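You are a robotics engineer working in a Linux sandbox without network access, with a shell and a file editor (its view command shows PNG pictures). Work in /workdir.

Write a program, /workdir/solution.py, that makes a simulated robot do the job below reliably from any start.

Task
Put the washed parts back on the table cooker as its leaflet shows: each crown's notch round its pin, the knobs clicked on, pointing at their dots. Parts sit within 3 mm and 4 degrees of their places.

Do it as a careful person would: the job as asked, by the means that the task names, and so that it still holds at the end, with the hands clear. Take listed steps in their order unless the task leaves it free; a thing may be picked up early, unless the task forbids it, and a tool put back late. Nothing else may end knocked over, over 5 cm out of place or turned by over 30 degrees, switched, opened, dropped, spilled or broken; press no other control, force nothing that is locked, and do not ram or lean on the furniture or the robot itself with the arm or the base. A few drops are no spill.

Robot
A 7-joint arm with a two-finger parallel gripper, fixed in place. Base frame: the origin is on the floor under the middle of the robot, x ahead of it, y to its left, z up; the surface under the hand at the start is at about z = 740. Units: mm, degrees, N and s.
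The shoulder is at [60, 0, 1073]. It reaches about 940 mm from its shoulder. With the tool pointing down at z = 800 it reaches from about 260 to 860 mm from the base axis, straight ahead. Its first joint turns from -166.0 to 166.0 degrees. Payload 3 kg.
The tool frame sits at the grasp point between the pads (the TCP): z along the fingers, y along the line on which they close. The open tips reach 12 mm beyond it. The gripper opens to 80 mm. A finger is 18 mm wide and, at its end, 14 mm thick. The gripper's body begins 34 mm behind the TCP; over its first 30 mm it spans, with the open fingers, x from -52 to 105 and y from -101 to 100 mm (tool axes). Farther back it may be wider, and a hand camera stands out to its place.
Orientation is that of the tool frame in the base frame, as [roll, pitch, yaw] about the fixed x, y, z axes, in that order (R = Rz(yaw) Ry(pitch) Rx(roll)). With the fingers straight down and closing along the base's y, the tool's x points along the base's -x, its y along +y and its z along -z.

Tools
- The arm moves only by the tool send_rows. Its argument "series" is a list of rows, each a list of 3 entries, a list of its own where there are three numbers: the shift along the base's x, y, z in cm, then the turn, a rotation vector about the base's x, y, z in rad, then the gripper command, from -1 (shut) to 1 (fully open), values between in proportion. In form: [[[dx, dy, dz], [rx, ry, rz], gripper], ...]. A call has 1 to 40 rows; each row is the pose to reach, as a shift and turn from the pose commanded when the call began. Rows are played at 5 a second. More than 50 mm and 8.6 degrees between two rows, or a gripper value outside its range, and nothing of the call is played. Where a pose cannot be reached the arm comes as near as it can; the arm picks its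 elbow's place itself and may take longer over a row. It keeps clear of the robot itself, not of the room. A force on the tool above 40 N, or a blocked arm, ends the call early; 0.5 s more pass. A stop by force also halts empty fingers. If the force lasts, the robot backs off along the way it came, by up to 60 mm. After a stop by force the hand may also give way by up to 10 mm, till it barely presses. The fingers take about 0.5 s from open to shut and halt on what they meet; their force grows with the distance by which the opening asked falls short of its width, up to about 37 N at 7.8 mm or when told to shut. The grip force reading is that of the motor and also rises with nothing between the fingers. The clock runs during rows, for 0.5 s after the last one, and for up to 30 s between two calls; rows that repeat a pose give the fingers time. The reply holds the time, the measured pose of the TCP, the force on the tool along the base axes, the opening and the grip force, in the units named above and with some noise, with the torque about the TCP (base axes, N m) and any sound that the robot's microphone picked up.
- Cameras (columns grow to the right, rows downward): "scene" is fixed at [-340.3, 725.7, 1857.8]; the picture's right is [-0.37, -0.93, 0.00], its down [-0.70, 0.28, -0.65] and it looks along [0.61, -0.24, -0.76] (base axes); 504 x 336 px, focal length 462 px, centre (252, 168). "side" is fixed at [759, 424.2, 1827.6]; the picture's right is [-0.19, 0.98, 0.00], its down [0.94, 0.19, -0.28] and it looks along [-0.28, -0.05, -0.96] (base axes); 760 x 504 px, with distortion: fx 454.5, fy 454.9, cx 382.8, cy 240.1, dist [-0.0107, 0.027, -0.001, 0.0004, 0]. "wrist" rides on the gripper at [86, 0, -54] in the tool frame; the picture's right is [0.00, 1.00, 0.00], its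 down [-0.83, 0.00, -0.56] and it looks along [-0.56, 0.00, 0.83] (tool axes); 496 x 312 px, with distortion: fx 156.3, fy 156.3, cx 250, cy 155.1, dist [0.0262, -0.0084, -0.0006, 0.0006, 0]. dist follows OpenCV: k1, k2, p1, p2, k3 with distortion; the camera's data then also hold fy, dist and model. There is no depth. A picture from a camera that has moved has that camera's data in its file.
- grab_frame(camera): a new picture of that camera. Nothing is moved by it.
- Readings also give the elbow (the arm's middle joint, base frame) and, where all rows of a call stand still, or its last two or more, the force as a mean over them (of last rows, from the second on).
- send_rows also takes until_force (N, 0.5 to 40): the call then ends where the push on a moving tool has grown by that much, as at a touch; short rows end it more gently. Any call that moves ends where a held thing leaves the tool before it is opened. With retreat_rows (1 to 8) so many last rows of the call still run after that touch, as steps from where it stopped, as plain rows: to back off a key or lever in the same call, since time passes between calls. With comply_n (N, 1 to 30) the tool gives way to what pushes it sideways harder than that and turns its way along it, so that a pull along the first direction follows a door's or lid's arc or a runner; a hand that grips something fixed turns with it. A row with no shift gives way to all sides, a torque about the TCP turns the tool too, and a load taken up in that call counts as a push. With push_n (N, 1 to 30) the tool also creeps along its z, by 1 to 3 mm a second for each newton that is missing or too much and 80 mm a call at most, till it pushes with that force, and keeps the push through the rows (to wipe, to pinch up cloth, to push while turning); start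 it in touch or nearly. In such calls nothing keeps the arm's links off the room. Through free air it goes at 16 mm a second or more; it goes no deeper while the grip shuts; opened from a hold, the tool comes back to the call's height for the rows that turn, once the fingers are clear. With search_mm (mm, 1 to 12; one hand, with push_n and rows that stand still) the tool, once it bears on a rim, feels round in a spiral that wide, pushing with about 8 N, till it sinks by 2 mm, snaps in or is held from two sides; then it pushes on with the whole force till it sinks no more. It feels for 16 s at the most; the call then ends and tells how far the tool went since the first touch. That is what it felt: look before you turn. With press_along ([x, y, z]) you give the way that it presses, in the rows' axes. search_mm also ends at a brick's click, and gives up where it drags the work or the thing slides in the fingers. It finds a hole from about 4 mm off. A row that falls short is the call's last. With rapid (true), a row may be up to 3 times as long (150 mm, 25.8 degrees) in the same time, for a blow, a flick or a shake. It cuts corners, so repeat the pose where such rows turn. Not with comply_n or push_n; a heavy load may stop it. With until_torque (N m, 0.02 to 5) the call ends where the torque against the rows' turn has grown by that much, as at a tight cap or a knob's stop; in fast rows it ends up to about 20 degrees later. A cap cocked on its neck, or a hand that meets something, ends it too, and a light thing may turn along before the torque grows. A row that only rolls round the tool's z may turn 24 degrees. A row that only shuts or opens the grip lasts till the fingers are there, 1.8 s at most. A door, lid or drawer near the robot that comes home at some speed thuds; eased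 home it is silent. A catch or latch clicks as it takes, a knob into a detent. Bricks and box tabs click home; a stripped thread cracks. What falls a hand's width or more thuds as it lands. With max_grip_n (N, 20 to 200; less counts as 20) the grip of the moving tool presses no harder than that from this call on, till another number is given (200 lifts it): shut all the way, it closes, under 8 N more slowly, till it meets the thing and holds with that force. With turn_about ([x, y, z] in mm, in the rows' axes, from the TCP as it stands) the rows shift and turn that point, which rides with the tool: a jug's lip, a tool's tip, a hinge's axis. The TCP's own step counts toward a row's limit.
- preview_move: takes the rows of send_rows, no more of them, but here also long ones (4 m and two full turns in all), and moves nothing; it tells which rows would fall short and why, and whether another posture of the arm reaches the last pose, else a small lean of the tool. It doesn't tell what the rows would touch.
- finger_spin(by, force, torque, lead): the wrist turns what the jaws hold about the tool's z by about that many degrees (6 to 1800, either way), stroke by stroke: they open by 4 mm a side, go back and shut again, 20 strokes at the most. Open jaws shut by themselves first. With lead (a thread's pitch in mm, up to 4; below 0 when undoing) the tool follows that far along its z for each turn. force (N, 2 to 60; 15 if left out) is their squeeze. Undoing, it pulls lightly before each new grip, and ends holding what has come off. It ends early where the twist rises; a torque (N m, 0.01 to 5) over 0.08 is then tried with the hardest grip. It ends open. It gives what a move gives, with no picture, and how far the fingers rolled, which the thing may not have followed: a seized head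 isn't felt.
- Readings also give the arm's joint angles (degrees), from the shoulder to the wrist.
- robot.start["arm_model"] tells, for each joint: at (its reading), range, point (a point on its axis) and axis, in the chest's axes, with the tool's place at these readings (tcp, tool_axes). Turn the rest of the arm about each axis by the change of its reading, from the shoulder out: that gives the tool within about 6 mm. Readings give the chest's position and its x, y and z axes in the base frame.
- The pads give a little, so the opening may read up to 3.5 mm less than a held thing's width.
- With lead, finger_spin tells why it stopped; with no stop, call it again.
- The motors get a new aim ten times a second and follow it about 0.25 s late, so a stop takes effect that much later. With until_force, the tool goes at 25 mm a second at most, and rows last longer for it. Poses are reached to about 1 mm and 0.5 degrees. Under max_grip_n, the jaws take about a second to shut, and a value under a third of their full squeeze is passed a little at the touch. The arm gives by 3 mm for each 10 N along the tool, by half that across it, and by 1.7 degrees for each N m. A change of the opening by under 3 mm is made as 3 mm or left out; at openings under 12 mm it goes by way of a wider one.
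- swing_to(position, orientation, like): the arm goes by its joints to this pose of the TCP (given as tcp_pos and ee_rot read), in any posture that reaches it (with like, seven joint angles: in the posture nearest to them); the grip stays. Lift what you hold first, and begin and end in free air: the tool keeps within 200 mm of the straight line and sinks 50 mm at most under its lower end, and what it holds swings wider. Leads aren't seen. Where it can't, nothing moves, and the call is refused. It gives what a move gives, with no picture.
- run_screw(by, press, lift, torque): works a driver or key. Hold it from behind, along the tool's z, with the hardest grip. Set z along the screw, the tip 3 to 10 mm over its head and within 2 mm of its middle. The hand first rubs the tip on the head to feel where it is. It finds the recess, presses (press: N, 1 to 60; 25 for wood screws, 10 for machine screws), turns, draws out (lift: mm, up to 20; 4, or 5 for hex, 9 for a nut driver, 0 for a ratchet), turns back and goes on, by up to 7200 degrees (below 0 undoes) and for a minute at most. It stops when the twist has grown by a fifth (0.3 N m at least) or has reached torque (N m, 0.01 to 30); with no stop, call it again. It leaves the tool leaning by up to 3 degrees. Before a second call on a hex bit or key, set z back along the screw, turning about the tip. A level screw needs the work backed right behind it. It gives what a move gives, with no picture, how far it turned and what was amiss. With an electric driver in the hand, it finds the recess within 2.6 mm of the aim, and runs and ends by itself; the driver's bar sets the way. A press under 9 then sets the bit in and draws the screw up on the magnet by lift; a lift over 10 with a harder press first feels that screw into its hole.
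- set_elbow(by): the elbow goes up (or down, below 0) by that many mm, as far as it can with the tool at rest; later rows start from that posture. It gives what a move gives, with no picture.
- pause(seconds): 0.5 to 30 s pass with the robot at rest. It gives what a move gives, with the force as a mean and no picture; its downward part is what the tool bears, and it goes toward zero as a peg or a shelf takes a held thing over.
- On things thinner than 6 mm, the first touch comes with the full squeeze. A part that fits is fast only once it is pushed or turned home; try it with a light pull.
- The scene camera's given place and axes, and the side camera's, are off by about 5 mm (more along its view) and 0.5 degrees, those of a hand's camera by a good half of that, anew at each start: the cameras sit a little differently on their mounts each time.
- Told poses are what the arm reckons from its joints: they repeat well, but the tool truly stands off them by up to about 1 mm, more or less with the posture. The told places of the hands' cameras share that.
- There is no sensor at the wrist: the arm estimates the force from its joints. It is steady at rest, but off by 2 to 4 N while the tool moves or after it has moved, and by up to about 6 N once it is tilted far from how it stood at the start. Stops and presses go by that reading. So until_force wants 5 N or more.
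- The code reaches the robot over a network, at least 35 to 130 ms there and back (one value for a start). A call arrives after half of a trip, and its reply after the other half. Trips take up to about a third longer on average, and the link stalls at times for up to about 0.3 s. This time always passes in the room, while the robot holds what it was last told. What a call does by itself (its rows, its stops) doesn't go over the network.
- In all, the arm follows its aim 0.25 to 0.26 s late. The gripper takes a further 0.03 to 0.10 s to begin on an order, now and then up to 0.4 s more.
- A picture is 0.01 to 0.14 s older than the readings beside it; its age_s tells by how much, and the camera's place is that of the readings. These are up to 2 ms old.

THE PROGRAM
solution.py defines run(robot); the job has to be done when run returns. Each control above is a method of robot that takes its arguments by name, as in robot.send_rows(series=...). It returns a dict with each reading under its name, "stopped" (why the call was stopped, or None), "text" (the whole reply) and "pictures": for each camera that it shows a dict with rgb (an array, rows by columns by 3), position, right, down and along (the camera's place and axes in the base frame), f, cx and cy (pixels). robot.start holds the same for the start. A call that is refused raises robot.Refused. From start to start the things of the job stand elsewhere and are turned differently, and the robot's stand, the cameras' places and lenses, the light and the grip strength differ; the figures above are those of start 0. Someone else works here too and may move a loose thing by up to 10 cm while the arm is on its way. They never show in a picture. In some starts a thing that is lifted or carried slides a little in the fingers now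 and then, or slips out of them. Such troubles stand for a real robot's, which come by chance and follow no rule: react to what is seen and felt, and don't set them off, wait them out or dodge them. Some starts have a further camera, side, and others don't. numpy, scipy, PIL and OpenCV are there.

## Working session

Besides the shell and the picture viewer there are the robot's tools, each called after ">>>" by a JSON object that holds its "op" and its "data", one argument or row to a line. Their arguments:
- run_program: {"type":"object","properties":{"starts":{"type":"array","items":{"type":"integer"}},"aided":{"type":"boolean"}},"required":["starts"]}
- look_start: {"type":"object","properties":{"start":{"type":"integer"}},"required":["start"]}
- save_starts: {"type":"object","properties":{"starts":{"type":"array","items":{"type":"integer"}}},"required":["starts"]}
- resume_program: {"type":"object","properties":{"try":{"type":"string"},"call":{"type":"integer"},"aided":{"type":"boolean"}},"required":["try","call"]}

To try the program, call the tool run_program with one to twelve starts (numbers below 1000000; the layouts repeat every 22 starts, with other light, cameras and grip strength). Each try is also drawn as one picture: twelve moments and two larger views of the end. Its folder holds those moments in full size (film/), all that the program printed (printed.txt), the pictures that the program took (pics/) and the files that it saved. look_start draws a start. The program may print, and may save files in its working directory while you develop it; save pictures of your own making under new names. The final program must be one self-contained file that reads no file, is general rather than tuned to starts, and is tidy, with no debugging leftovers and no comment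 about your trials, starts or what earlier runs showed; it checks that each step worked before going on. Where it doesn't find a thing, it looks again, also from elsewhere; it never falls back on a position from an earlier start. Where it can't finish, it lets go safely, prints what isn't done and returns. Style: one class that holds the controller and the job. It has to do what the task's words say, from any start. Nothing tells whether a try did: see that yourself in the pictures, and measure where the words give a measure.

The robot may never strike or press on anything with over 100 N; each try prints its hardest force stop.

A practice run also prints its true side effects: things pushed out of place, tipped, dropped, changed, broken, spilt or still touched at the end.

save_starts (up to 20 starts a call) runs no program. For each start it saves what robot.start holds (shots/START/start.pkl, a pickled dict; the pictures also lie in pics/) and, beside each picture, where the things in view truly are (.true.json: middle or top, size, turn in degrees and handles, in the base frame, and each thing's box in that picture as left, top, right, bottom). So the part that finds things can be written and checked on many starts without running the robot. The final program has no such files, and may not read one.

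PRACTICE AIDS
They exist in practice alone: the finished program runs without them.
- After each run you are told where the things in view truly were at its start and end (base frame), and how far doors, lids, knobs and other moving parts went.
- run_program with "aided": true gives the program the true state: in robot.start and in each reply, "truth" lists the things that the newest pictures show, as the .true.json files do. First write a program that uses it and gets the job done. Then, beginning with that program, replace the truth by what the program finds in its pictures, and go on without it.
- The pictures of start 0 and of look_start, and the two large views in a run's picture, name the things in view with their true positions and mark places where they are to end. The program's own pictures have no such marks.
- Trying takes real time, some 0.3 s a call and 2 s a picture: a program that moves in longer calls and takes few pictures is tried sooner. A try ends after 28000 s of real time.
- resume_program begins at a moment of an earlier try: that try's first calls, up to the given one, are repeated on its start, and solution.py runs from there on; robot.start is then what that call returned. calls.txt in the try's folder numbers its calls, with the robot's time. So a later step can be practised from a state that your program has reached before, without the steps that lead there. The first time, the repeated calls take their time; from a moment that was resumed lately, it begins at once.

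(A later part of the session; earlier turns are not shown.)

```bash
cd /workdir; sed -n 331,620p src/c_job.py
```

```text
        return cost

    def outreach(self, tool):
        """A cost for reaching sideways past the parts, and for a grasp like one that went wrong."""
        here = inverse(self.cooker)
        edge = max(np.abs(carry(here @ pose, shape.wire)[:, 0]).max() for shape, pose in self.things())
        beyond = max(np.abs(carry(here @ tool, HAND.wire)[:, 0]).max() - edge, 0)
        alike = sum(apart(tool, other) < 30 and np.linalg.norm(untwist(inverse(other) @ tool)[3:]) < 25
                    for other in self.mishaps)
        return (beyond / 30) ** 2 + 5 * alike

    def plan(self, name, start, ends, firm):
        """The cheapest grasp that suits both a pose of the part and one of the poses it may go to."""
        things = self.things(but=name) + [(LEAFLET, self.cooker)]
        options = []
        for grasp in grasps_of(STEPS[name][0], firm):
            pick = start @ grasp.tool
            for end in ends if self.strain(pick) < np.inf else ():
                put = end @ grasp.tool
                swing = abs(self.heading(put) - self.heading(pick)) / 150
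                options.append((grasp.cost + self.strain(pick) + self.strain(put) + swing, grasp, pick, put, end))
        best, at_pick = SimpleNamespace(cost=POSSIBLE, grasp=None, end=None), {}
        for cost, grasp, pick, put, end in sorted(options, key=lambda option: option[0]):
            if cost < best.cost and id(grasp) not in at_pick:
                at_pick[id(grasp)] = self.outreach(pick) + self.crowding(pick, grasp.opening, things)
            cost += at_pick.get(id(grasp), 0)
            if cost < best.cost:
                cost += self.crowding(put, grasp.opening, things)
            if cost < best.cost:
                high = [at_height(tool, self.safe_height) for tool in (pick, put)]
                cost += max(map(self.strain, self.way(*high, 60, inverse(grasp.tool)))) / 4
            if cost < best.cost:
                best = SimpleNamespace(cost=cost, grasp=grasp, end=end)
        return best

    def plan_fitting(self, name, start):
        shape, place = STEPS[name]
        ends = [self.cooker @ place @ frame(yaw=yaw) for yaw in range(0, 360, shape.period or 45)]
        return self.plan(name, start, ends, firm=True)

    def plan_laying(self, name):
        """A plan to lay a part on the table, here or where it first lay, so that it is easy to fit."""
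        shape, start, others = STEPS[name][0], self.poses[name], self.things(but=name)
        best = SimpleNamespace(cost=POSSIBLE, grasp=None)
        for base in (start, self.homes.get(name, start)):
            for x, y in ((0, 0), (0, -25), (-25, 0), (25, 0), (-40, -40), (40, -40), (0, -70)):
                spot = frame(*base[:2, 3], self.table[2, 3], yaw_of(self.cooker)) @ frame(x, y)
                if best.cost > EASY and clearance(shape, spot, others) > 10:
                    rests = [spot @ frame(yaw=yaw) for yaw in range(0, shape.period or 1, 30)]
                    rests = [rest for rest in rests if self.plan_fitting(name, rest).cost < 0.6 * EASY]
                    rests = [rest @ frame(yaw=yaw) for rest in rests for yaw in range(0, 360, shape.period or 45)]
                    best = min(best, self.plan(name, start, rests, firm=False), key=lambda plan: plan.cost)
        return best

    # ------------------------------------------------------------ handling a part

    def pick(self, name, grasp):
        """Takes a part, with a look on the way down and one at how it then sits in the fingers."""
        shape, others, pose = STEPS[name][0], self.things(but=name), self.poses[name]
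        self.opening = grasp.opening
        above = pose @ frame(z=40) @ grasp.tool
        self.travel(at_height(above, max(above[2, 3], self.safe_height)))
        bumped = self.feel(above, 10, step=5)
        pose, score = self.fit(shape, pose, [self.look()], others, LYING)
        if score < 0.75 * SURE[shape.kind] and not bumped:
            raise RuntimeError("it isn't where it was")
        goal = pose @ grasp.tool
        bumped = bumped or self.feel(raised(goal, 8), 10, step=5) or self.feel(goal, 8, step=2)
        if bumped and self.tool[2, 3] > goal[2, 3] + 2.5:
            raise RuntimeError("the hand touched something on the way down")
        if abs(self.grip(0) - grasp.width) > 4:
            raise RuntimeError("the fingers didn't shut on it as they should")
        view = self.look()
        seen, score = self.fit(shape, pose, [view], others, LYING)
        in_hand = inverse(view.tool) @ (seen if score > 0.75 * SURE[shape.kind] else pose)
        if shape is KNOB:
            in_hand[:3, :3] = grasp.tool[:3, :3].T
        del self.poses[name]
        self.held = SimpleNamespace(name=name, shape=shape, grasp=grasp, pose=in_hand, gap=self.reading["finger_gap"])

    def holding_at(self, pose):
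        """The tool pose that puts the held part at a pose."""
        return pose @ inverse(self.held.pose)

    def bring(self, goal):
        """Carries the held part to a tool pose, as low as what stands between allows."""
        held, things = self.held, self.things()
        margins = ((held.shape, held.pose, 11 + 0.2 * held.shape.radius), (HAND, np.eye(4), 6),
                   (fingers_shape(round(held.gap)), np.eye(4), 6))
        for z in np.arange(max(self.tool[2, 3] + 6, goal[2, 3]), self.safe_height + 70, 5):
            start, end = at_height(self.tool, z), at_height(goal, z)
            if all(clearance(shape, tool @ offset, things, margin) >= margin
                   for tool in self.way(start, end, 25, held.pose) for shape, offset, margin in margins):
                break
        self.move(start, end, goal, step=30)

    def check_hold(self, view):
        """Measures where the part sits in the fingers now, in case it has slid or swung there."""
        held = self.held
        axes = frame(*view.tool[:3, 3], yaw_of(view.tool @ DOWN))
        before, swing = view.tool @ held.pose, 4 * held.shape.give[4]
        swung = [axes @ frame(pitch=pitch) @ inverse(axes) @ before for pitch in np.arange(-swing, swing + 1, 2)]
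        match = best_match(held.shape, swung, lattice(axes, zs=np.arange(-12, 7)), [view], [])
        match, score = self.fit(held.shape, match, [view], [], held.shape.give, axes)
        moved = np.linalg.norm(carry(match, held.shape.wire) - carry(before, held.shape.wire), axis=1).max()
        if moved > 1.5 and score > self.fit(held.shape, before, [view], [], np.zeros(6))[1] + 0.05:
            held.pose = inverse(view.tool) @ match

    def check_cooker(self, view):
        """The cooker's pose as seen in the same picture as the held part."""
        screens = self.things()[1:] + [(self.held.shape, view.tool @ self.held.pose)]
        pose, score = self.fit(COOKER, self.cooker, [view], screens, (1, 1, 0, 0, 0, 0.2))
        if score < 0.6 * SURE["cooker"] or apart(pose, self.cooker) > 4:
            self.cooker_known = False
            raise RuntimeError("the cooker isn't where it was")
        return pose

    def misfit(self, name, pose):
        """How far a part is from its place: sideways, upwards, in tilt and in turn."""
        shape, place = STEPS[name]
        off = inverse(self.cooker @ place) @ pose
        turn = abs(wrap(yaw_of(off), shape.period)) if shape.period else 0.0
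        return np.array([np.hypot(*off[:2, 3]), off[2, 3], tilt_of(off), turn])

    def find_hole(self, target):
        """Lets the held part feel round for its hole or spindle, and then sets it straight."""
        self.play([self.tool] * 2, push_n=8, search_mm=4, press_along=[0, 0, -1])
        self.move(self.holding_at(frame(*(self.tool @ self.held.pose)[:3, 3] + [0, 0, 0.4], yaw_of(target))))

    def click_on(self):
        """Presses the held knob home; if no click is heard, a light pull tells whether it is fast."""
        self.feel(raised(self.tool, -14), 25, step=2)
        return "snap" in str(self.reading.get("heard")) or self.feel(raised(self.tool, 5), 6, step=1)

    def seat(self, name, end):
        """Lowers the held part onto its place until it sits there, and lets go."""
        held, place = self.held, inverse(self.cooker) @ end
        searches = held.shape.kind in ("crown", "knob")
        entry = 22 if held.shape is KNOB else 15
        self.bring(raised(self.holding_at(end), entry + 10))
        for x, y in PROBES[:3 if searches else None]:
            view = self.look()
            self.check_hold(view)
            target = self.check_cooker(view) @ frame(x, y) @ place
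            goal = self.holding_at(target)
            self.move(raised(goal, entry - 4), step=10)
            self.feel(raised(goal, -7), 8)
            if searches and self.tool[2, 3] - goal[2, 3] > 2.2:
                self.find_hole(target)
            self.check_hold(self.look())
            misfit = self.misfit(name, self.tool @ held.pose)
            if held.shape is KNOB:
                if np.all(misfit < (4, 7, 6, 2.5)) and self.click_on():
                    return self.let_go()
            elif np.all(misfit < (4, 2, 4, 2.5)):
                return self.let_go()
            self.move(raised(self.tool, 10), raised(goal, entry + 10), step=10)
        raise RuntimeError("it wouldn't sit in its place")

    def lay(self, rest):
        """Sets the held part down on the table and lets go."""
        goal = self.holding_at(rest)
        self.bring(raised(goal, 12 if apart(goal, self.tool) > 60 else 8))
        self.feel(raised(goal, -12), 8, step=2)
        name = self.held.name
        self.let_go()
        self.poses[name] = rest

    def let_go(self):
        held, self.held = self.held, None
        self.poses[held.name] = self.tool @ held.pose
        self.grip(max(held.grasp.opening - 3, held.gap + 10))
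        self.move(raised(self.tool, 45), step=15)

    def check_place(self, name):
        """Looks from two sides at a part that was let go."""
        shape, others, pose = STEPS[name][0], self.things(but=name), self.poses[name]
        views = [self.look()]
        if shape.kind == "crown":
            pose, score = self.study_crown(shape, pose, others, views, LOOSE)
        else:
            turn = self.heading(self.tool) - self.bearing(self.tool)
            views.append(self.look_at(pose, 110, turn + (90 if turn < 45 else -90)))
            pose, score = self.fit(shape, pose, views, others, LOOSE)
        self.poses[name] = pose
        if score < 0.75 * SURE[shape.kind] or np.any(self.misfit(name, pose) > (2.8, 2.5, 6, 3.5)):
            raise RuntimeError("it doesn't sit as it should")

    def free_hand(self):
        """Lays what is still held where it first lay, opens the fingers and goes up."""
        held, self.held = self.held, None
        if held and self.grip(0) > 2:
            self.held, held.gap = held, self.reading["finger_gap"]
            self.lay(held.origin)
        elif held:
            self.poses[held.name] = self.on_table(self.tool)
        elif self.reading["finger_gap"] > 2:
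            self.grip(min(max(self.opening, self.reading["finger_gap"] + 12), 80))
        self.travel(at_height(self.tool, max(self.tool[2, 3], self.safe_height)))
        self.grip(80)

    # ------------------------------------------------------------ the steps

    def take(self, name, plan):
        if plan.grasp is None:
            raise RuntimeError("it can't be reached")
        start = self.poses[name]
        try:
            self.pick(name, plan.grasp)
        except RuntimeError:
            self.mishaps.append(start @ plan.grasp.tool)
            raise
        flat = start[2, 3] < self.table[2, 3] + 1
        self.held.origin = start if flat else plan.end

    def fit_part(self, name):
        if not self.cooker_known:
            self.find_cooker()
        flat = self.locate(name)
        if flat:
            self.homes.setdefault(name, self.poses[name])
            plan = self.plan_fitting(name, self.poses[name])
        if not flat or plan.cost > EASY:
            laying = self.plan_laying(name)
            if not flat or laying.cost < plan.cost:
                self.take(name, laying)
                self.lay(laying.end)
                if not self.locate(name):
                    raise RuntimeError("it doesn't lie flat")
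                plan = self.plan_fitting(name, self.poses[name])
        self.take(name, plan)
        self.seat(name, plan.end)
        if STEPS[name][0] is not KNOB:
            self.check_place(name)
        del self.poses[name]
        self.seated.append(name)

    def prepare(self):
        self.find_cooker()
        self.survey()
        for left, right in (("left pan support", "right pan support"), ("left knob", "right knob")):
            if left in self.poses and right in self.poses:
                self.poses[left], self.poses[right] = sorted(
                    (self.poses[left], self.poses[right]), key=lambda pose: (inverse(self.cooker) @ pose)[0, 3])
        self.homes = dict(self.poses)

    def inspect(self):
        """Looks the finished cooker over and tells which parts aren't in their places."""
        views = [self.look_at(self.cooker @ frame(x, -60), 130, turn) for x, turn in ((70, 120), (0, 30), (-70, -60))]
        amiss = []
        for name in self.seated:
            shape, place = STEPS[name]
            if shape.kind != "crown":
                pose, score = self.fit(shape, self.cooker @ place, views, self.things(but=name), LOOSE)
                if score < 0.6 * SURE[shape.kind] or np.any(self.misfit(name, pose) > (3.5, 3.5, 10, 6)):
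                    amiss.append(name)
        return amiss

    def insist(self, what, step, *arguments, tries=7):
        for _ in range(tries):
            try:
                step(*arguments)
                return True
            except (RuntimeError, self.robot.Refused) as trouble:
                print(f"{what}: {trouble}")
            for _ in range(3):
                with suppress(RuntimeError, self.robot.Refused):
                    self.free_hand()
                    break
        return False

    def run(self):
        amiss = []
        if self.insist("cooker", self.prepare, tries=3) and all(self.insist(name, self.fit_part, name) for name in STEPS):
            with suppress(RuntimeError, self.robot.Refused):
                amiss = self.inspect()
        with suppress(RuntimeError, self.robot.Refused):
            self.travel(at_height(self.tool, self.safe_height + 80))
        missing = [name for name in STEPS if name not in self.seated or name in amiss]
        print("Not done: " + ", ".join(missing) if missing else "All parts are in their places.")


def run(robot):
    CookerJob(robot).run()
```

```bash
cd /workdir; cat dev/build.sh dev/hooks.py dev/lib.py dev/tr.py dev/show.py; ls dev runs
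```

```text
#!/bin/bash
cd /workdir; cat src/a_core.py src/b_shapes.py src/c_job.py > dev/sol.py
if [ "$1" = final ]; then cp dev/sol.py solution.py; else cat dev/sol.py dev/hooks.py $1 > solution.py; fi
python3 -c "import solution" && wc -l solution.py


# ---- development hooks
import pickle,time,traceback
np.set_printoptions(suppress=True,precision=2,linewidth=200)
class Dev(CookerJob):
    def __init__(s,r):
        super().__init__(r);s.log=[];s.fits=[];s.f=open('trace.txt','w');s.name='';s.t0=time.process_time()
    def say(s,*a): print('%5.0f'%s.reading['time_s'],*a,file=s.f,flush=True)
    def play(s,poses,**o):
        try: return super().play(poses,**o)
        finally:
            d=s.reading;r=d['stopped']
            if r or d.get('heard') or (o and s.held): s.say('  play',*o.values(),len(poses),'z %.1f want %.1f'%(s.tool[2,3],poses[-1][2,3]),'gap',d['finger_gap'],d.get('heard') or '',d.get('the tool went since the first touch') or '',(r or '').replace('the force on the tool changed by as much as was asked','TOUCH').split(';')[0][8:90])
    def grip(s,o):
        r=super().grip(o)
        if o==0: s.say('  grip',o,r,s.reading['grip_force'])
        return r
    def look(s):
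        g=s.robot.grab_frame;keep={}
        class R:
            def grab_frame(_,**k): keep['o']=g(**k);return keep['o']
        r=s.robot;s.robot=R()
        try: v=super().look()
        finally: s.robot=r
        c=dict(keep['o']['pictures']['wrist']);v.n=len(s.log)
        c.update(truth=keep['o'].get('truth'),gap=s.reading['finger_gap'],tcp=s.reading['tcp_pos'],rot=s.reading['ee_rot'],name=s.name,by=[f.name for f in traceback.extract_stack()[:-1] if f.name in CookerJob.__dict__],
                 cooker=s.cooker,mount=s.mount_error,poses=dict(s.poses),seated=list(s.seated),held=s.held and s.held.pose,t=s.reading['time_s'],q=s.reading['joint angles'])
        s.log.append(c);return v
    def fit(s,shape,pose,views,screens,spread,axes=None):
        p,sc=super().fit(shape,pose,views,screens,spread,axes);by=traceback.extract_stack()[-2].name
        s.fits.append(dict(kind=shape.kind,r=getattr(shape,'radius',0),pose=p,score=sc,views=[getattr(v,'n',-1) for v in views],by=by))
        if by!='examine': s.say('  fit',by,shape.kind,s.fits[-1]['views'],untwist(inverse(pose)@p).round(1),'%.2f'%sc)
        return p,sc
    def examine(s,shape,pose,views,screens,askew=False):
        p,sc=super().examine(shape,pose,views,screens,askew)
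        s.say('  examine',shape.kind,shape.radius,[getattr(v,'n',-1) for v in views],p[:3,3].round(1),'%.1f'%yaw_of(p),'tilt %.0f'%tilt_of(p) if askew else '','%.2f'%sc);return p,sc
    def calibrate(s):
        super().calibrate();s.say('calib',untwist(s.mount_error),s.cooker[:3,3],'%.2f'%yaw_of(s.cooker))
    def check_hold(s,view):
        b=s.held.pose;super().check_hold(view)
        if s.held.pose is not b: s.say('  SLID',untwist(s.held.pose@inverse(b)).round(1))
    def take(s,name,plan):
        g=plan.grasp
        if g:
            pick=s.poses[name]@g.tool;put=plan.end@g.tool;th=s.things(but=name)
            s.say(' plan %.1f head %.0f -> %.0f tilt %.0f z %.0f w %.0f strain %.1f %.1f out %.1f'%(plan.cost,s.heading(pick)-yaw_of(s.cooker),s.heading(put)-yaw_of(s.cooker),180-tilt_of(pick),g.tool[2,3],g.width,s.strain(pick),s.strain(put),s.outreach(pick)),
              'clear',np.array([clearance(h,t,th) for t in(pick,put) for h in(HAND,fingers_shape(round(g.opening)))]).round(0),'LAY' if plan.end[2,3]<780 else '')
        return super().take(name,plan)
    def misfit(s,name,pose):
        m=super().misfit(name,pose);s.say('  misfit',m.round(1));return m
    def fit_part(s,name,*a):
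        s.name=name;s.say('==',name,'cpu %.0f'%(time.process_time()-s.t0))
        try: return super().fit_part(name,*a)
        except Exception as e: s.say('!!',e);raise
    def inspect(s):
        s.name='inspect';s.say('== inspect');return super().inspect()
_notch=notch_of
def notch_of(*a):
    p,l=_notch(*a);DEV.say('  notch %.1f lead %.2f'%(yaw_of(p),l));return p,l
def run(robot):
    global DEV
    d=DEV=Dev(robot)
    try: d.run()
    finally:
        d.say('end cpu %.0f'%(time.process_time()-d.t0))
        pickle.dump(dict(log=d.log,fits=d.fits,cooker=d.cooker,mount=d.mount_error,poses=d.poses),open('log.pkl','wb'))
import sys,pickle,time,re,glob,os
exec(open('/workdir/dev/sol.py').read())
np.set_printoptions(suppress=True,precision=2,linewidth=200)
def loadrun(r):
    d=glob.glob('/workdir/runs/%03d_*'%r)[0] if isinstance(r,int) else r
    return pickle.load(open(d+'/log.pkl','rb'))
def view_of(L,n):
    c=L['log'][n];v=make_view(c);v.tool=v.camera@inverse(CAMERA_MOUNT);v.camera=v.camera@L['mount'];v.n=n
    v.screens=[(fingers_shape(round(c['gap'])-1),v.tool),(PALM,v.tool)];return v
def gam(im,g=.8,p=99.5): return (np.clip(im/max(1,np.percentile(im,p)),0,1)**g*255).astype(np.uint8)
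def grid(ims,n):
    h=max(i.shape[0] for i in ims); w=max(i.shape[1] for i in ims)
    ims=[np.pad(i if i.ndim==3 else np.dstack([i]*3),((0,h-i.shape[0]),(0,w-i.shape[1]),(0,0))) for i in ims]
    while len(ims)%n: ims.append(np.zeros_like(ims[0]))
    return np.vstack([np.hstack(ims[r:r+n]) for r in range(0,len(ims),n)])
def save(p,im): cv2.imwrite('/workdir/v/'+p,im[:,:,::-1] if im.ndim==3 else im)
def label(im,t):
    im=np.ascontiguousarray(im);cv2.putText(im,t,(3,14),0,.45,(0,0,0),3);cv2.putText(im,t,(3,14),0,.45,(255,255,0),1);return im
def overlay(shape,pose,v,screens=(),size=330,text='',pad=10,dots=True):
    px=project(v,pose,shape.wire);lo=px.min(0)-pad;hi=px.max(0)+pad;c=(lo+hi)/2;s=size/(hi-lo).max()
    M=np.array([[s,0,size/2-s*c[0]],[0,s,size/2-s*c[1]]])
    im=gam(np.maximum(cv2.warpAffine(v.rgb,M,(size,size),flags=cv2.INTER_CUBIC),0))
    if dots:
        e=visible_edges(shape,pose,v,list(screens));off,w=edge_offsets(v,e,1.5);a=w*np.exp(-(off/.9)**2)
        for p,k in zip(e.pixels@M[:,:2].T+M[:,2],a): cv2.circle(im,tuple(np.round(p*4).astype(int)),4,(0,255,0) if k>.4 else(255,0,0),-1,cv2.LINE_AA,2)
    return label(im[::-1,::-1],text)
def tru(c):
    T=c['truth'];return (T['things'] if isinstance(T,dict) else T) or []
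def true_cooker(L):
    for c in L['log']:
        for t in tru(c):
            if t['name']=='table cooker': return frame(*t['centre'][:2],802,t['yaw'])@frame(0,16.2)
TN={'large crown':'large burner crown','small crown':'small burner crown','large cap':'large burner cap','small cap':'small burner cap','left pan support':'pan support','right pan support':'pan support','coffee pot ring':'coffee pot ring','left knob':'cooker knob','right knob':'cooker knob'}
def job_of(L,n):
    c=L['log'][n];st=pickle.load(open('/workdir/shots/0/start.pkl','rb'));J=CookerJob(SimpleNamespace(start=st))
    J.cooker=L['cooker'];J.mount_error=L['mount'];J.poses={k:p for k,p in c['poses'].items() if p[2,3]<790}
    J.seated=c.get('seated') or [k for k,p in c['poses'].items() if p[2,3]>790];return J
def true_of(c,name,near):
    T=[t for t in tru(c) if t['name']==TN[name]]
    return min(T,key=lambda t:np.linalg.norm(t['centre']-near[:3,3])) if T else None
exec(open('/workdir/dev/lib.py').read())
L=loadrun('runs/'+sys.argv[1]);key=sys.argv[2]
for n in range(int(sys.argv[3]),int(sys.argv[4])+1):
    c=L['log'][n];T=c['truth'];T=T['things'] if isinstance(T,dict) else T
    tool=frame(*c['tcp'],*c['rot'][::-1]);s=''
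    for t in T or []:
        if key in t['name']: s+=' | %s yaw %s tilt %s %s in tool %s'%(t['centre'],t.get('yaw'),t.get('tilt'),t.get('foot_top_z'),carry(inverse(tool),np.array(t['centre'])).round(1))
    print(n,c['by'][-1],c['tcp'],c['gap'],s)
exec(open('/workdir/dev/lib.py').read())
# show.py run name [first last]: every fit of a part
L=loadrun('runs/'+sys.argv[1]);ims=[];lo,hi=(int(sys.argv[3]),int(sys.argv[4])) if len(sys.argv)>3 else(0,999)
shapes={(s.kind,s.radius):s for s,_ in STEPS.values()};seen={}
for f in L['fits']:
    n=f['views'][-1]
    if f['kind']==sys.argv[2] and lo<=n<=hi and (f['by']!='examine' or f['score']>.3): seen[(n,f['by'])]=f
for (n,by),f in seen.items():
    sh=COOKER if f['kind']=='cooker' else shapes[(f['kind'],f['r'])]
    ims.append(overlay(sh,f['pose'],view_of(L,n),text='%d %s %.2f'%(n,by,f['score']),size=300,pad=14))
save(sys.argv[5] if len(sys.argv)>5 else 'a.png',grid(ims[:30],6))
dev:
base.py
bias.py
build.sh
cal1.py
core.py
dbg.py
dims.py
e1.py
e2.py
e3.py
e4.py
geo.py
hand.py
hooks.py
lay.py
lib.py
prof.py
shapes.py
show.py
sol.py
t1.py
t2.py
t3.py
t4.py
t5.py
tr.py
tt.sh
unw.py
x_blind.py
x_touch.py

runs:
003_start19
004_start21
005_start21
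006_start21
007_start21
008_start3
009_start0
010_start0
010_start3
011_start0
011_start12
011_start3
012_start0
012_start1
012_start2
012_start3
012_start4
012_start5
013_start0
014_start0
015_start0
016_start0
016_start1
016_start16
016_start2
016_start20
016_start3
```

```bash
cd /workdir; python3 dev/tr.py 016_start1 ring 120 155; cat runs/016_start1/printed.txt; grep -n "coffee" -A60 runs/016_start1/trace.txt | head -120
```

```text
120 look_at [470.3, 648.0, 886.3] 79.5  | [794.0, 68.0, 746.0] yaw -74.0 tilt 0 [740.0, 752.0] in tool [ 318.5 -583.   139.7]
121 pick [492.1, 614.8, 823.8] 29.6  | [794.0, 68.0, 746.0] yaw -74.0 tilt 0 [740.0, 752.0] in tool [623.   46.5  76.9]
122 pick [491.5, 614.0, 783.4] 5.9  | [794.0, 68.0, 746.0] yaw -74.0 tilt 0 [740.0, 752.0] in tool [622.9  41.6  36.2]
123 seat [623.9, 448.8, 870.1] 5.9  | [794.0, 68.0, 746.0] yaw -74.0 tilt 0 [740.0, 752.0] in tool [ 381.  -168.6  125.7]
124 seat [624.5, 448.8, 845.8] 5.9  | [794.0, 68.0, 746.0] yaw -74.0 tilt 0 [740.0, 752.0] in tool [ 384.5 -170.8   81.8]
125 check_place [624.0, 448.8, 890.2] 26.6  | [794.0, 68.0, 746.0] yaw -74.0 tilt 0 [740.0, 752.0] in tool [ 386.6 -171.3  126.1]
126 look_at [623.7, 488.5, 911.0] 79.9  | [794.0, 68.0, 746.0] yaw -74.0 tilt 0 [740.0, 752.0] in tool [-155.8 -425.9  165.5]
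127 look_at [864.9, 215.3, 886.7] 79.9  | [794.0, 68.0, 746.0] yaw -74.0 tilt 0 [740.0, 752.0] in tool [ 147.4 -124.1   96.9]
128 pick [871.8, 229.3, 826.4] 30.0  | [794.0, 68.0, 746.0] yaw -74.0 tilt 0 [740.0, 752.0] in tool [-97.3 163.   50. ]
129 pick [872.0, 228.3, 785.8] 5.9  | [794.0, 68.0, 746.0] yaw -74.0 tilt 0 [740.0, 752.0] in tool [-85.  161.3  11.3]
130 seat [724.3, 348.0, 873.0] 5.9  | [794.0, 68.0, 746.0] yaw -74.0 tilt 0 [740.0, 752.0] in tool [ 23.2 280.  143. ]
131 seat [725.7, 347.3, 847.9] 5.9  | [794.0, 68.0, 746.0] yaw -74.0 tilt 0 [740.0, 752.0] in tool [ 30.5 279.3 118.9]
132 check_place [725.5, 346.6, 892.7] 26.6  | [794.0, 68.0, 746.0] yaw -74.0 tilt 0 [740.0, 752.0] in tool [ 13.1 279.2 160.3]
133 look_at [756.9, 342.4, 911.1] 79.5  | [794.0, 68.0, 746.0] yaw -74.0 tilt 0 [740.0, 752.0] in tool [279.8 -31.8 156.9]
134 look_at [794.2, 66.5, 886.4] 79.5  | [794.0, 68.0, 746.0] yaw -74.0 tilt 0 [740.0, 752.0] in tool [  0.1   1.3 140.4]
135 pick [757.7, 76.8, 794.5] 41.8  | [794.0, 68.0, 746.0] yaw -74.0 tilt 0 [740.0, 752.0] in tool [ -9.3 -37.5  47.5]
136 pick [757.5, 76.1, 755.2] 27.8  | [792.0, 67.0, 746.0] yaw -78.0 tilt 0 [740.0, 752.0] in tool [ -0.9 -35.7   9.2]
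137 look_at [757.9, 76.1, 886.9] 79.9  | [781.0, 72.0, 746.0] yaw -134.0 tilt 0 [740.0, 752.0] in tool [-22.8  -6.4 140.9]
138 pick [746.0, 80.6, 794.7] 42.2  | [781.0, 72.0, 746.0] yaw -134.0 tilt 0 [740.0, 752.0] in tool [ -9.1 -36.1  47.8]
139 pick [745.6, 79.8, 754.8] 28.1  | [780.0, 70.0, 746.0] yaw -136.0 tilt 0 [740.0, 752.0] in tool [ -0.6 -35.8   8.8]
140 look_at [734.5, 243.7, 886.8] 79.9  | [812.0, 88.0, 746.0] yaw -120.0 tilt 180 [740.0, 752.0] in tool [ -20.1 -173.3  140.1]
141 look_at [809.8, 89.9, 886.8] 79.9  | [812.0, 88.0, 746.0] yaw -120.0 tilt 180 [740.0, 752.0] in tool [  1.1  -2.8 140.8]
142 look_at [734.4, 244.0, 970.0] 79.9  | [812.0, 88.0, 746.0] yaw -120.0 tilt 180 [740.0, 752.0] in tool [-126.3 -119.7  224.2]
143 look_at [734.7, 243.9, 969.5] 79.9  | [812.0, 88.0, 746.0] yaw -120.0 tilt 180 [740.0, 752.0] in tool [173.7  11.  223.5]
144 look_at [806.4, 94.3, 886.4] 79.9  | [812.0, 88.0, 746.0] yaw -120.0 tilt 180 [740.0, 752.0] in tool [  7.4  -3.5 140.4]
145 look_at [806.2, 94.5, 886.4] 79.9  | [812.0, 88.0, 746.0] yaw -120.0 tilt 180 [740.0, 752.0] in tool [ -0.9  -8.2 140.4]
146 look_at [806.2, 94.7, 886.3] 79.9  | [812.0, 88.0, 746.0] yaw -120.0 tilt 180 [740.0, 752.0] in tool [ -8.3  -3.  140.3]
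147 pick [775.8, 87.8, 791.5] 42.2  | [812.0, 88.0, 746.0] yaw -120.0 tilt 180 [740.0, 752.0] in tool [ -0.5 -36.5  45.2]
148 pick [775.3, 87.0, 751.8] 27.8  | [811.0, 88.0, 746.0] yaw -120.0 tilt 180 [740.0, 752.0] in tool [ -1.1 -35.7   5.7]
149 look_at [811.5, 87.6, 885.7] 79.9  | [813.0, 89.0, 746.0] yaw -106.0 tilt 180 [740.0, 752.0] in tool [ -1.4   1.5 139.7]
150 look_at [809.0, 87.3, 886.0] 79.9  | [813.0, 89.0, 746.0] yaw -106.0 tilt 180 [740.0, 752.0] in tool [ -2.6  -2.8 140. ]
151 look_at [811.8, 87.2, 969.2] 79.9  | [813.0, 89.0, 746.0] yaw -106.0 tilt 180 [740.0, 752.0] in tool [  1.2   2.9 223.2]
152 look_at [811.7, 88.0, 969.1] 79.9  | [813.0, 89.0, 746.0] yaw -106.0 tilt 180 [740.0, 752.0] in tool [ -0.6  -1.9 223.1]
153 look_at [812.0, 87.5, 886.6] 79.9  | [813.0, 89.0, 746.0] yaw -106.0 tilt 180 [740.0, 752.0] in tool [ -1.1  -1.6 140.6]
154 look_at [812.4, 88.5, 886.5] 79.9  | [813.0, 89.0, 746.0] yaw -106.0 tilt 180 [740.0, 752.0] in tool [ -0.3   0.3 140.5]
155 look_at [812.0, 87.6, 886.3] 79.9  | [813.0, 89.0, 746.0] yaw -106.0 tilt 180 [740.0, 752.0] in tool [  0.2   1.5 140.3]
large crown: it slipped in the fingers
small crown: it doesn't lie flat
small crown: it doesn't lie flat
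small crown: it doesn't lie flat
small crown: it doesn't lie flat
coffee pot ring: it slipped in the fingers
coffee pot ring: it slipped in the fingers
coffee pot ring: it doesn't lie flat
coffee pot ring: it doesn't lie flat
coffee pot ring: it doesn't lie flat
coffee pot ring: it doesn't lie flat
coffee pot ring: it doesn't lie flat
Not done: coffee pot ring, left knob, right knob
273:  752 == coffee pot ring cpu 111
274-  756   examine ring 50 [134] [794.3  67.8 739.4] -14.9  0.65
275-  756  plan 1.8 head 120 -> 150 tilt 10 z 15 w 27 strain 0.0 0.1 out 0.3 clear [22. 25. 25.  5.] 
276-  765   fit pick ring [135] [-0.  -0.3  0.   0.  -0.   1. ] 0.63
277-  770   grip 0 27.8 43.6
278-  770   fit pick ring [136] [-1.9 -1.3  0.   0.  -0.   1.9] 0.60
279-  772   play 20 z 849.9 want 880.1 gap 0.0   in row 4: the held thing left the tool
280-  772 !! it slipped in the fingers
281-  773   grip 0 0.0 30.7
282:  776 == coffee pot ring cpu 112
283-  779   examine ring 50 [137] [782.1  71.8 739.4] 105.3  0.65
284-  779  plan 1.7 head 120 -> 150 tilt 10 z 15 w 27 strain 0.0 0.1 out 0.3 clear [21. 25. 25.  5.] 
285-  788   fit pick ring [138] [ 0.2  0.5  0.  -0.  -0.   0.4] 0.63
286-  794   grip 0 28.1 42.9
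287-  794   fit pick ring [139] [-1.3  1.6  0.  -0.  -0.  -2.3] 0.66
288-  797   play 19 z 884.6 want 879.6 gap 0.0   in row 13: the held thing left the tool
289-  797 !! it slipped in the fingers
290-  798   grip 0 0.0 31.1
291:  801 == coffee pot ring cpu 114
292-  804   examine ring 50 [140] [810.   90.6 739.4] 177.7  0.34
293-  804   examine ring 50 [140] [945.6 170.6 739.4] 122.0  0.05
294-  804   examine ring 50 [140] [908.1 108.2 739.4] 161.9  0.10
295-  810   examine ring 50 [140, 141] [811.6  87.7 739.4] 179.5  0.38
296-  820   examine ring 50 [142, 143] [773.5 344.5 822.6] 91.9 tilt 8 0.22
297-  820   examine ring 50 [142, 143] [748.1 322.1 828.9] 177.6 tilt 42 0.19
298-  820   examine ring 50 [142, 143] [667.2 142.6 723.6] 140.6 tilt 40 0.05
299-  820   examine ring 50 [142, 143] [763.6 321.4 837.5] 153.8 tilt 21 0.23
300-  820   examine ring 50 [142, 143] [666.8 402.5 849. ] -170.6 tilt 7 0.24
301-  820   examine ring 50 [142, 143] [807.2  95.5 743.5] 177.8 tilt 9 0.42
302-  853   examine ring 50 [144, 145, 146] [812.7  88.  734. ] -179.9 tilt 1 0.49
303-  853  plan 3.6 head 135 -> 150 tilt 1 z 17 w 27 strain 0.0 0.0 out 0.3 clear [25. 25. 25. 25.] LAY
304-  869   fit pick ring [147] [ 0.5  0.5 -0.  -0.   0.  -0.1] 0.47
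305-  874   grip 0 27.8 42.9
306-  874   fit pick ring [148] [ 1.5  0.6 -0.   0.   0.   0.2] 0.43
307-  879   play 8 11 z 751.9 want 744.9 gap 27.8   in row 10: TOUCH
308-  886   examine ring 50 [149] [809.8  88.  739.4] -165.3  0.35
309-  886   examine ring 50 [149] [974.9 230.8 739.4] -125.2  0.08
310-  886   examine ring 50 [149] [950.7 158.1 739.4] -153.1  0.09
311-  886   examine ring 50 [149] [902.9  96.  739.4] -148.2  0.09
312-  893   examine ring 50 [149, 150] [810.7  86.6 739.4] -105.2  0.38
313-  904   examine ring 50 [151, 152] [812.9  88.5 736.8] -165.9 tilt 1 0.52
314-  904   examine ring 50 [151, 152] [981.4  -2.3 826.2] -127.8 tilt 5 0.16
315-  904   examine ring 50 [151, 152] [937.6  18.2 857.8] -129.3 tilt 10 0.13
316-  904   examine ring 50 [151, 152] [781.  264.5 849.8] -120.6 tilt 4 0.24
317-  904   examine ring 50 [151, 152] [660.5   4.8 803.7] -146.2 tilt 20 0.15
318-  904   examine ring 50 [151, 152] [758.7 218.4 800.4] -107.8 tilt 28 0.11
319-  934   examine ring 50 [153, 154, 155] [813.4  88.7 734. ] -165.7 tilt 1 0.50
320-  934 !! it doesn't lie flat
321:  945 == coffee pot ring cpu 184
322-  947   examine ring 50 [156] [809.6  88.7 739.4] -165.4  0.35
323-  947   examine ring 50 [156] [982.  238.1 739.4] -76.4  0.09
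324-  947   examine ring 50 [156] [1012.8   22.9  739.4] -112.6  0.03
325-  947   examine ring 50 [156] [962.1 169.5 739.4] -66.8  0.09
326-  954   examine ring 50 [156, 157] [810.8  86.3 739.4] -105.4  0.37
327-  965   examine ring 50 [158, 159] [813.4  88.6 736.3] -165.8 tilt 1 0.52
328-  965   examine ring 50 [158, 159] [938.2  18.5 857.3] -129.4 tilt 9 0.13
329-  965   examine ring 50 [158, 159] [974.4   1.8 831.8] -126.3 tilt 6 0.14
330-  965   examine ring 50 [158, 159] [782.7 259.8 852.3] -60.4 tilt 3 0.22
331-  965   examine ring 50 [158, 159] [655.3   4.5 802.1] -83.5 tilt 14 0.17
332-  965   examine ring 50 [158, 159] [732.3 209.4 832.2] -130.5 tilt 26 0.10
333-  996   examine ring 50 [160, 161, 162] [813.4  88.8 733.6] -165.8 tilt 1 0.50
334-  996  plan 4.7 head -31 -> -30 tilt 9 z 18 w 27 strain 0.1 0.1 out 0.4 clear [20. 25. 25. 25.] LAY
335- 1011   fit pick ring [163] [ 0.2 -0.1 -0.  -0.  -0.  -0.3] 0.49
336- 1016   grip 0 27.8 43.0
337- 1016   fit pick ring [164] [ 0.  -1.3 -0.  -0.  -0.   2.7] 0.48
338- 1021   play 8 11 z 753.1 want 746.8 gap 27.8   in row 10: TOUCH
339- 1028   examine ring 50 [165] [810.5  88.8 739.4] -165.5  0.38
340- 1028   examine ring 50 [165] [973.9 234.6 739.4] -131.8  0.10
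341- 1028   examine ring 50 [165] [1022.7  -20.7  739.4] -142.3  0.05
342- 1028   examine ring 50 [165] [960.  167.2 739.4] -131.8  0.09
343- 1035   examine ring 50 [165, 166] [810.5  86.  739.4] -107.8  0.36
344- 1046   examine ring 50 [167, 168] [813.2  87.8 736.6] -165.8 tilt 1 0.52
345- 1046   examine ring 50 [167, 168] [977.3  -0.  829.1] -126.7 tilt 4 0.15
346- 1046   examine ring 50 [167, 168] [936.8  17.6 858. ] -71.7 tilt 13 0.13
347- 1046   examine ring 50 [167, 168] [785.1 254.  855.7] -59.3 tilt 3 0.21
348- 1046   examine ring 50 [167, 168] [666.5   6.2 806.7] -141.2 tilt 13 0.14
349- 1046   examine ring 50 [167, 168] [732.7 209.6 832.7] -126.7 tilt 27 0.11
350- 1077   examine ring 50 [169, 170, 171] [813.2  88.1 734. ] -165.4 tilt 1 0.49
351- 1077 !! it doesn't lie flat
352: 1087 == coffee pot ring cpu 256
353- 1090   examine ring 50 [172] [809.8  88.1 739.4] -165.0  0.35
354- 1090   examine ring 50 [172] [974.4 231.8 739.4] -126.7  0.09
355- 1090   examine ring 50 [172] [1017.4  -21.7  739.4] -85.5  0.04
356- 1090   examine ring 50 [172] [1012.5   18.9  739.4] -56.0  0.03
357- 1096   examine ring 50 [172, 173] [810.3  85.7 739.4] -103.6  0.37
358- 1107   examine ring 50 [174, 175] [812.8  88.1 736.6] -165.3 tilt 1 0.51
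359- 1107   examine ring 50 [174, 175] [976.2  -0.5 830.1] -121.0 tilt 5 0.15
360- 1107   examine ring 50 [174, 175] [943.7  15.  853.8] -129.4 tilt 6 0.13
361- 1107   examine ring 50 [174, 175] [781.7 262.3 851.4] -163.3 tilt 5 0.22
362- 1107   examine ring 50 [174, 175] [659.6   4.3 803.5] -135.8 tilt 6 0.16
363- 1107   examine ring 50 [174, 175] [748.3 210.4 807.1] -164.4 tilt 15 0.11
364- 1137   examine ring 50 [176, 177, 178] [813.3  88.1 733.8] -165.6 tilt 1 0.49
365- 1137  plan 4.5 head -31 -> -30 tilt 9 z 18 w 27 strain 0.1 0.1 out 0.4 clear [20. 25. 25. 25.] LAY
366- 1152   fit pick ring [179] [ 0.1  0.2 -0.  -0.  -0.  -0.3] 0.48
367- 1157   grip 0 27.8 43.0
368- 1157   fit pick ring [180] [ 0.3 -2.5 -0.  -0.  -0.   3.4] 0.43
369- 1162   play 8 11 z 753.3 want 746.7 gap 27.8   in row 10: TOUCH
370- 1168   examine ring 50 [181] [809.5  87.1 739.4] -164.7  0.34
371- 1168   examine ring 50 [181] [975.2 230.9 739.4] -125.8  0.08
372- 1168   examine ring 50 [181] [1011.    18.7  739.4] -108.3  0.03
373- 1168   examine ring 50 [181] [900.7 107.9 739.4] -145.8  0.11
374- 1175   examine ring 50 [181, 182] [810.5  86.2 739.4] -105.6  0.37
375- 1186   examine ring 50 [183, 184] [812.7  87.9 736.8] -165.3 tilt 2 0.50
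376- 1186   examine ring 50 [183, 184] [979.4  -2.3 826.9] -123.2 tilt 5 0.15
377- 1186   examine ring 50 [183, 184] [937.8  18.  856.8] -129.3 tilt 9 0.13
378- 1186   examine ring 50 [183, 184] [782.  260.8 850.9] -122.4 tilt 6 0.21
379- 1186   examine ring 50 [183, 184] [656.5   3.3 800.7] -87.8 tilt 29 0.16
380- 1186   examine ring 50 [183, 184] [732.7 211.1 827.6] -131.4 tilt 29 0.10
381- 1215   examine ring 50 [185, 186, 187] [813.2  87.9 733.9] -165.6 tilt 1 0.48
382- 1215 !! it doesn't lie flat
383: 1225 == coffee pot ring cpu 324
384- 1227   examine ring 50 [188] [809.9  88.2 739.4] -165.1  0.35
385- 1227   examine ring 50 [188] [977.5 231.5 739.4] -120.4  0.08
386- 1227   examine ring 50 [188] [1021.1  -26.9  739.4] -136.9  0.06
387- 1227   examine ring 50 [188] [947.2 154.1 739.4] -96.8  0.09
388- 1234   examine ring 50 [188, 189] [810.5  85.1 739.4] -165.1  0.36
389- 1245   examine ring 50 [190, 191] [812.7  87.8 736.5] -165.5 tilt 1 0.51
390- 1245   examine ring 50 [190, 191] [976.5  -0.2 830.2] -96.0 tilt 5 0.17
391- 1245   examine ring 50 [190, 191] [784.4 261.  848.2] -167.6 tilt 10 0.18
392- 1245   examine ring 50 [190, 191] [662.    4.4 803. ] -84.7 tilt 14 0.14
```

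```bash
cd /workdir; ls runs/016_start1 runs/016_start1/film | head -40; cat runs/016_start1/calls.txt | tail -80 | cut -c1-220
```

```text
runs/016_start1:
calls.txt
film
film.png
log.pkl
pics
printed.txt
solution.py
trace.txt

runs/016_start1/film:
00_0s.png
01_62s.png
02_110s.png
03_159s.png
04_224s.png
05_354s.png
06_496s.png
07_765s.png
08_899s.png
09_1071s.png
10_1347s.png
11_1499s.png
530 1240.0 s grab_frame
531 1244.8 s send_rows
532 1245.0 s grab_frame
533 1269.1 s send_rows
534 1269.2 s grab_frame
535 1272.3 s send_rows
536 1272.4 s grab_frame
537 1275.4 s send_rows
538 1275.5 s grab_frame
539 1284.7 s send_rows
540 1289.4 s send_rows
541 1289.5 s grab_frame
542 1291.8 s send_rows
543 1293.4 s send_rows
544 1294.7 s send_rows
545 1294.7 s grab_frame
546 1296.7 s send_rows
547 1299.3 s send_rows
548 1300.6 s send_rows
549 1302.2 s send_rows
550 1306.2 s send_rows
551 1306.3 s grab_frame
552 1312.8 s send_rows
553 1313.0 s grab_frame
554 1318.7 s send_rows
555 1318.8 s grab_frame
556 1323.6 s send_rows
557 1323.7 s grab_frame
558 1346.8 s send_rows
559 1346.9 s grab_frame
560 1349.9 s send_rows
561 1350.1 s grab_frame
562 1353.1 s send_rows
563 1353.2 s grab_frame
564 1359.8 s send_rows
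565 1361.2 s send_rows
566 1362.2 s send_rows
567 1364.6 s send_rows
568 1364.8 s grab_frame
569 1370.8 s send_rows
570 1370.9 s grab_frame
571 1376.5 s send_rows
572 1376.6 s grab_frame
573 1381.4 s send_rows
574 1381.5 s grab_frame
575 1403.3 s send_rows
576 1403.5 s grab_frame
577 1406.5 s send_rows
578 1406.6 s grab_frame
579 1409.7 s send_rows
580 1409.8 s grab_frame
581 1419.1 s send_rows
582 1423.7 s send_rows
583 1423.8 s grab_frame
584 1426.1 s send_rows
585 1427.9 s send_rows
586 1429.2 s send_rows
587 1429.3 s grab_frame
588 1431.2 s send_rows
589 1433.9 s send_rows
590 1435.1 s send_rows
591 1436.7 s send_rows
592 1440.7 s send_rows
593 1440.9 s grab_frame
594 1447.7 s send_rows
595 1447.8 s grab_frame
596 1453.7 s send_rows
597 1453.8 s grab_frame
598 1458.7 s send_rows
599 1458.8 s grab_frame
600 1481.5 s send_rows
601 1481.6 s grab_frame
602 1484.7 s send_rows
603 1484.8 s grab_frame
604 1487.8 s send_rows
605 1487.9 s grab_frame
606 1495.4 s send_rows
607 1496.8 s send_rows
608 1497.8 s send_rows
609 1499.4 s send_rows
```

```bash
cd /workdir; cat runs/016_start0/printed.txt; grep -n "small crown" -A32 runs/016_start0/trace.txt | head -70; grep -n "== small crown" -A30 runs/016_start1/trace.txt | head -50
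```

```text
small crown: the arm didn't arrive (out of reach)
All parts are in their places.
57:  167 == small crown cpu 28
58-  170   examine crown 23 [29] [405.  318.6 739.9] -27.8  0.52
59-  178   examine crown 23 [30] [405.3 318.6 739.9] -24.5  0.49
60-  178   fit study_crown crown [30] [ 0.  0. -0. -0. -0. -0.] 0.49
61-  178   notch -168.5 lead 0.35
62-  185   examine crown 23 [30, 31] [405.2 318.3 739.9] -168.3  0.47
63-  185   fit study_crown crown [30, 31] [-0.  0. -0. -0.  0. -0.] 0.47
64-  185   notch -168.3 lead 0.58
65-  196   examine crown 23 [30, 31, 32] [405.3 318.1 739.9] -168.3  0.45
66-  196   fit study_crown crown [30, 31, 32] [-0. -0.  0.  0.  0. -0.] 0.45
67-  196   notch -168.3 lead 0.80
68-  196  plan 2.8 head 87 -> 210 tilt 0 z 21 w 46 strain 0.0 0.0 out 0.0 clear [24. 25. 25.  7.] 
69-  205   fit pick crown [33] [-0.8 -0.7 -0.   0.  -0.  -0.1] 0.56
70-  210   grip 0 43.9 37.7
71-  210   fit pick crown [34] [-0. -0.  0.  0. -0. -0.] 0.63
72-  216   fit check_hold crown [35] [ 0.2  0.1  0.   0.4 -0.6 -0. ] 0.60
73-  216   fit check_cooker cooker [35] [ 0.2 -0.4  0.  -0.  -0.  -0. ] 0.75
74-  219   play 8 8 z 828.1 want 816.0 gap 43.9   in row 5: TOUCH
75-  236   play 8 4 [0, 0, -1] 2 z 823.4 want 828.1 gap 43.9  [-1.4, -0.4, 0.0] 
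76-  237   fit check_hold crown [36] [ 0.5  0.3  0.2  0.8 -1.5  0. ] 0.59
77-  237   misfit [2.  0.5 0.  0.1]
78-  241 !! the arm didn't arrive (out of reach)
79:  244 == small crown cpu 31
80-  249   examine crown 23 [37] [856.4 338.  739.9] -32.1  0.10
81-  249   examine crown 23 [37] [871.8 353.  739.9] -44.7  0.00
82-  249   examine crown 23 [37] [818.7 296.4 739.9] -40.6  0.10
83-  249   examine crown 23 [37] [879.  376.9 739.9] -30.7  0.11
84-  257   examine crown 23 [38, 39] [657.3 383.8 803.2] -29.5 tilt 6 0.50
85-  257   examine crown 23 [38, 39] [556.6 481.5 844. ] -31.0 tilt 2 0.43
86-  257   examine crown 23 [38, 39] [828.4 445.2 838.3] -27.4 tilt 33 0.27
87-  257   examine crown 23 [38, 39] [575.6 274.3 835.2] -29.5 tilt 13 0.21
88-  257   examine crown 23 [38, 39] [660.7 235.9 840.8] -41.6 tilt 14 0.31
89-  257   examine crown 23 [38, 39] [638.1 249.3 857.2] -31.2 tilt 11 0.26
90-  270   examine crown 23 [40, 41, 42] [656.5 379.1 803.7] -25.1 tilt 7 0.64
91-  270  plan 0.2 head 110 -> 90 tilt 7 z 21 w 46 strain 0.0 0.0 out 0.0 clear [25.  6. 24. 25.] LAY
92-  277   fit pick crown [43] [ 0.1 -0.3 -0.   0.  -0.   0.6] 0.39
93-  283   grip 0 44.9 37.0
94-  283   fit pick crown [44] [ 0.4  0.9  0.   0.  -0.   1.2] 0.39
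95-  289   play 8 13 z 762.0 want 749.1 gap 44.9   in row 9: TOUCH
96-  294   examine crown 23 [45] [406.1 320.5 739.9] -32.2  0.57
97-  301   examine crown 23 [46] [405.9 319.9 739.9] -30.1  0.42
98-  301   fit study_crown crown [46] [-0. -0.  0.  0. -0.  0.] 0.42
99-  301   notch -66.1 lead 1.10
100-  301  plan 0.1 head 69 -> 90 tilt 0 z 21 w 46 strain 0.0 0.0 out 0.0 clear [18. 25. 25.  7.] 
101-  308   fit pick crown [47] [-0.3  0.8 -0.  -0.   0.  -0.2] 0.54
102-  314   grip 0 43.9 37.1
103-  314   fit pick crown [48] [ 0.1  0.5  0.  -0.   0.   0.1] 0.61
104-  318   fit check_hold crown [49] [ 0.   0.2 -0.1  0.6 -0.   0.3] 0.55
105-  318   fit check_cooker cooker [49] [-0.1 -0.4  0.   0.   0.  -0.1] 0.65
106-  322   play 8 8 z 823.7 want 816.5 gap 43.9   in row 7: TOUCH
107-  322   fit check_hold crown [50] [-0.  -0.2 -0.1 -0.6  0.   0. ] 0.62
108-  322   misfit [0.1 0.3 0.  0.1]
109-  328   examine crown 23 [52] [658.2 381.7 802.7] -32.6  0.56
110-  328   fit study_crown crown [51, 52] [ 0.1 -0.7  0.2 -2.1  0.   0.1] 0.53
111-  328   notch -44.5 lead 1.16
54:  131 == small crown cpu 27
55-  136   examine crown 23 [22] [505.3 283.6 739.4] -11.5  0.50
56-  143   examine crown 23 [23] [505.4 283.3 739.4] -12.9  0.36
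57-  143   fit study_crown crown [23] [-0. -0. -0. -0. -0. -0.] 0.36
58-  143   notch 179.1 lead 1.29
59-  151   examine crown 23 [24, 25] [502.  278.9 740.4] -19.2 tilt 12 0.59
60-  151   examine crown 23 [24, 25] [524.7 256.1 825. ] -19.5 tilt 10 0.26
61-  151   examine crown 23 [24, 25] [397.4 397.8 732.1] -20.6 tilt 6 0.30
62-  151   examine crown 23 [24, 25] [455.7 355.4 722.9] -19.0 tilt 4 0.31
63-  151   examine crown 23 [24, 25] [705.8 342.3 832.8] -16.8 tilt 30 0.25
64-  151   examine crown 23 [24, 25] [583.1 225.9 826.5] -16.5 tilt 17 0.24
65-  165   examine crown 23 [26, 27, 28] [503.9 280.8 739.1] -14.0 tilt 8 0.58
66-  165  plan 0.3 head 106 -> 105 tilt 8 z 21 w 46 strain 0.0 0.0 out 0.0 clear [22. 18. 25. 18.] LAY
67-  175   fit pick crown [29] [-0.1  0.3 -0.   0.  -0.   2.1] 0.40
68-  181   grip 0 44.0 42.6
69-  181   fit pick crown [30] [-0.   0.9  0.   0.  -0.   0.3] 0.34
70-  185   play 8 11 z 760.9 want 748.7 gap 44.0   in row 7: TOUCH
71-  190   examine crown 23 [31] [505.2 281.  739.4] 6.5  0.51
72-  190   examine crown 23 [31] [434.8 238.7 739.4] -5.1  0.10
73-  197   examine crown 23 [32] [505.1 281.5 739.4] 8.6  0.36
74-  197   fit study_crown crown [32] [-0.  0. -0. -0. -0. -0.] 0.36
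75-  197   notch 176.6 lead 1.18
76-  205   examine crown 23 [33, 34] [502.5 275.9 740.8] 2.0 tilt 14 0.56
77-  205   examine crown 23 [33, 34] [521.7 256.4 826.6] -7.5 tilt 6 0.30
78-  205   examine crown 23 [33, 34] [398.4 398.2 733.9] -14.4 tilt 10 0.30
79-  205   examine crown 23 [33, 34] [456.9 356.1 725.3] -15.0 tilt 2 0.27
80-  205   examine crown 23 [33, 34] [475.9 285.4 802.7] 3.0 tilt 22 0.22
81-  205   examine crown 23 [33, 34] [686.9 342.2 841.2] -1.3 tilt 25 0.25
82-  219   examine crown 23 [35, 36, 37] [502.6 278.4 739.9] 8.0 tilt 9 0.57
83-  219 !! it doesn't lie flat
84:  224 == small crown cpu 44
85-  227   examine crown 23 [38] [504.4 281.1 739.4] 13.8  0.56
86-  234   examine crown 23 [39] [505.  281.4 739.4] 20.6  0.36
87-  234   fit study_crown crown [39] [ 0.  0. -0. -0.  0.  0.] 0.36
88-  234   notch 176.6 lead 1.13
89-  242   examine crown 23 [40, 41] [505.6 280.  739.8] 11.6 tilt 6 0.52
90-  242   examine crown 23 [40, 41] [521.4 254.2 826.4] 8.0 tilt 7 0.29
91-  242   examine crown 23 [40, 41] [453.1 357.2 720.5] 7.8 tilt 4 0.29
92-  242   examine crown 23 [40, 41] [395.5 396.5 733.1] 10.5 tilt 2 0.27
93-  242   examine crown 23 [40, 41] [471.  285.4 819.4] 7.7 tilt 18 0.17
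94-  242   examine crown 23 [40, 41] [577.8 226.3 824.5] 6.2 tilt 8 0.24
95-  256   examine crown 23 [42, 43, 44] [501.8 277.8 741.7] 22.4 tilt 9 0.57
96-  256  plan 0.8 head 112 -> 105 tilt 9 z 21 w 46 strain 0.0 0.0 out 0.0 clear [20. 19. 25. 18.] LAY
97-  266   fit pick crown [45] [-0.2 -1.  -0.   0.  -0.  -0.3] 0.39
98-  272   grip 0 44.8 42.8
99-  272   fit pick crown [46] [ 0.1  0.9 -0.   0.  -0.  -0.9] 0.31
100-  276   play 8 12 z 763.4 want 748.7 gap 44.8   in row 6: TOUCH
101-  281   examine crown 23 [47] [505.2 280.8 739.4] 16.0  0.56
102-  288   examine crown 23 [48] [505.1 281.4 739.4] 17.1  0.37
103-  288   fit study_crown crown [48] [-0. -0. -0. -0.  0. -0.] 0.37
```

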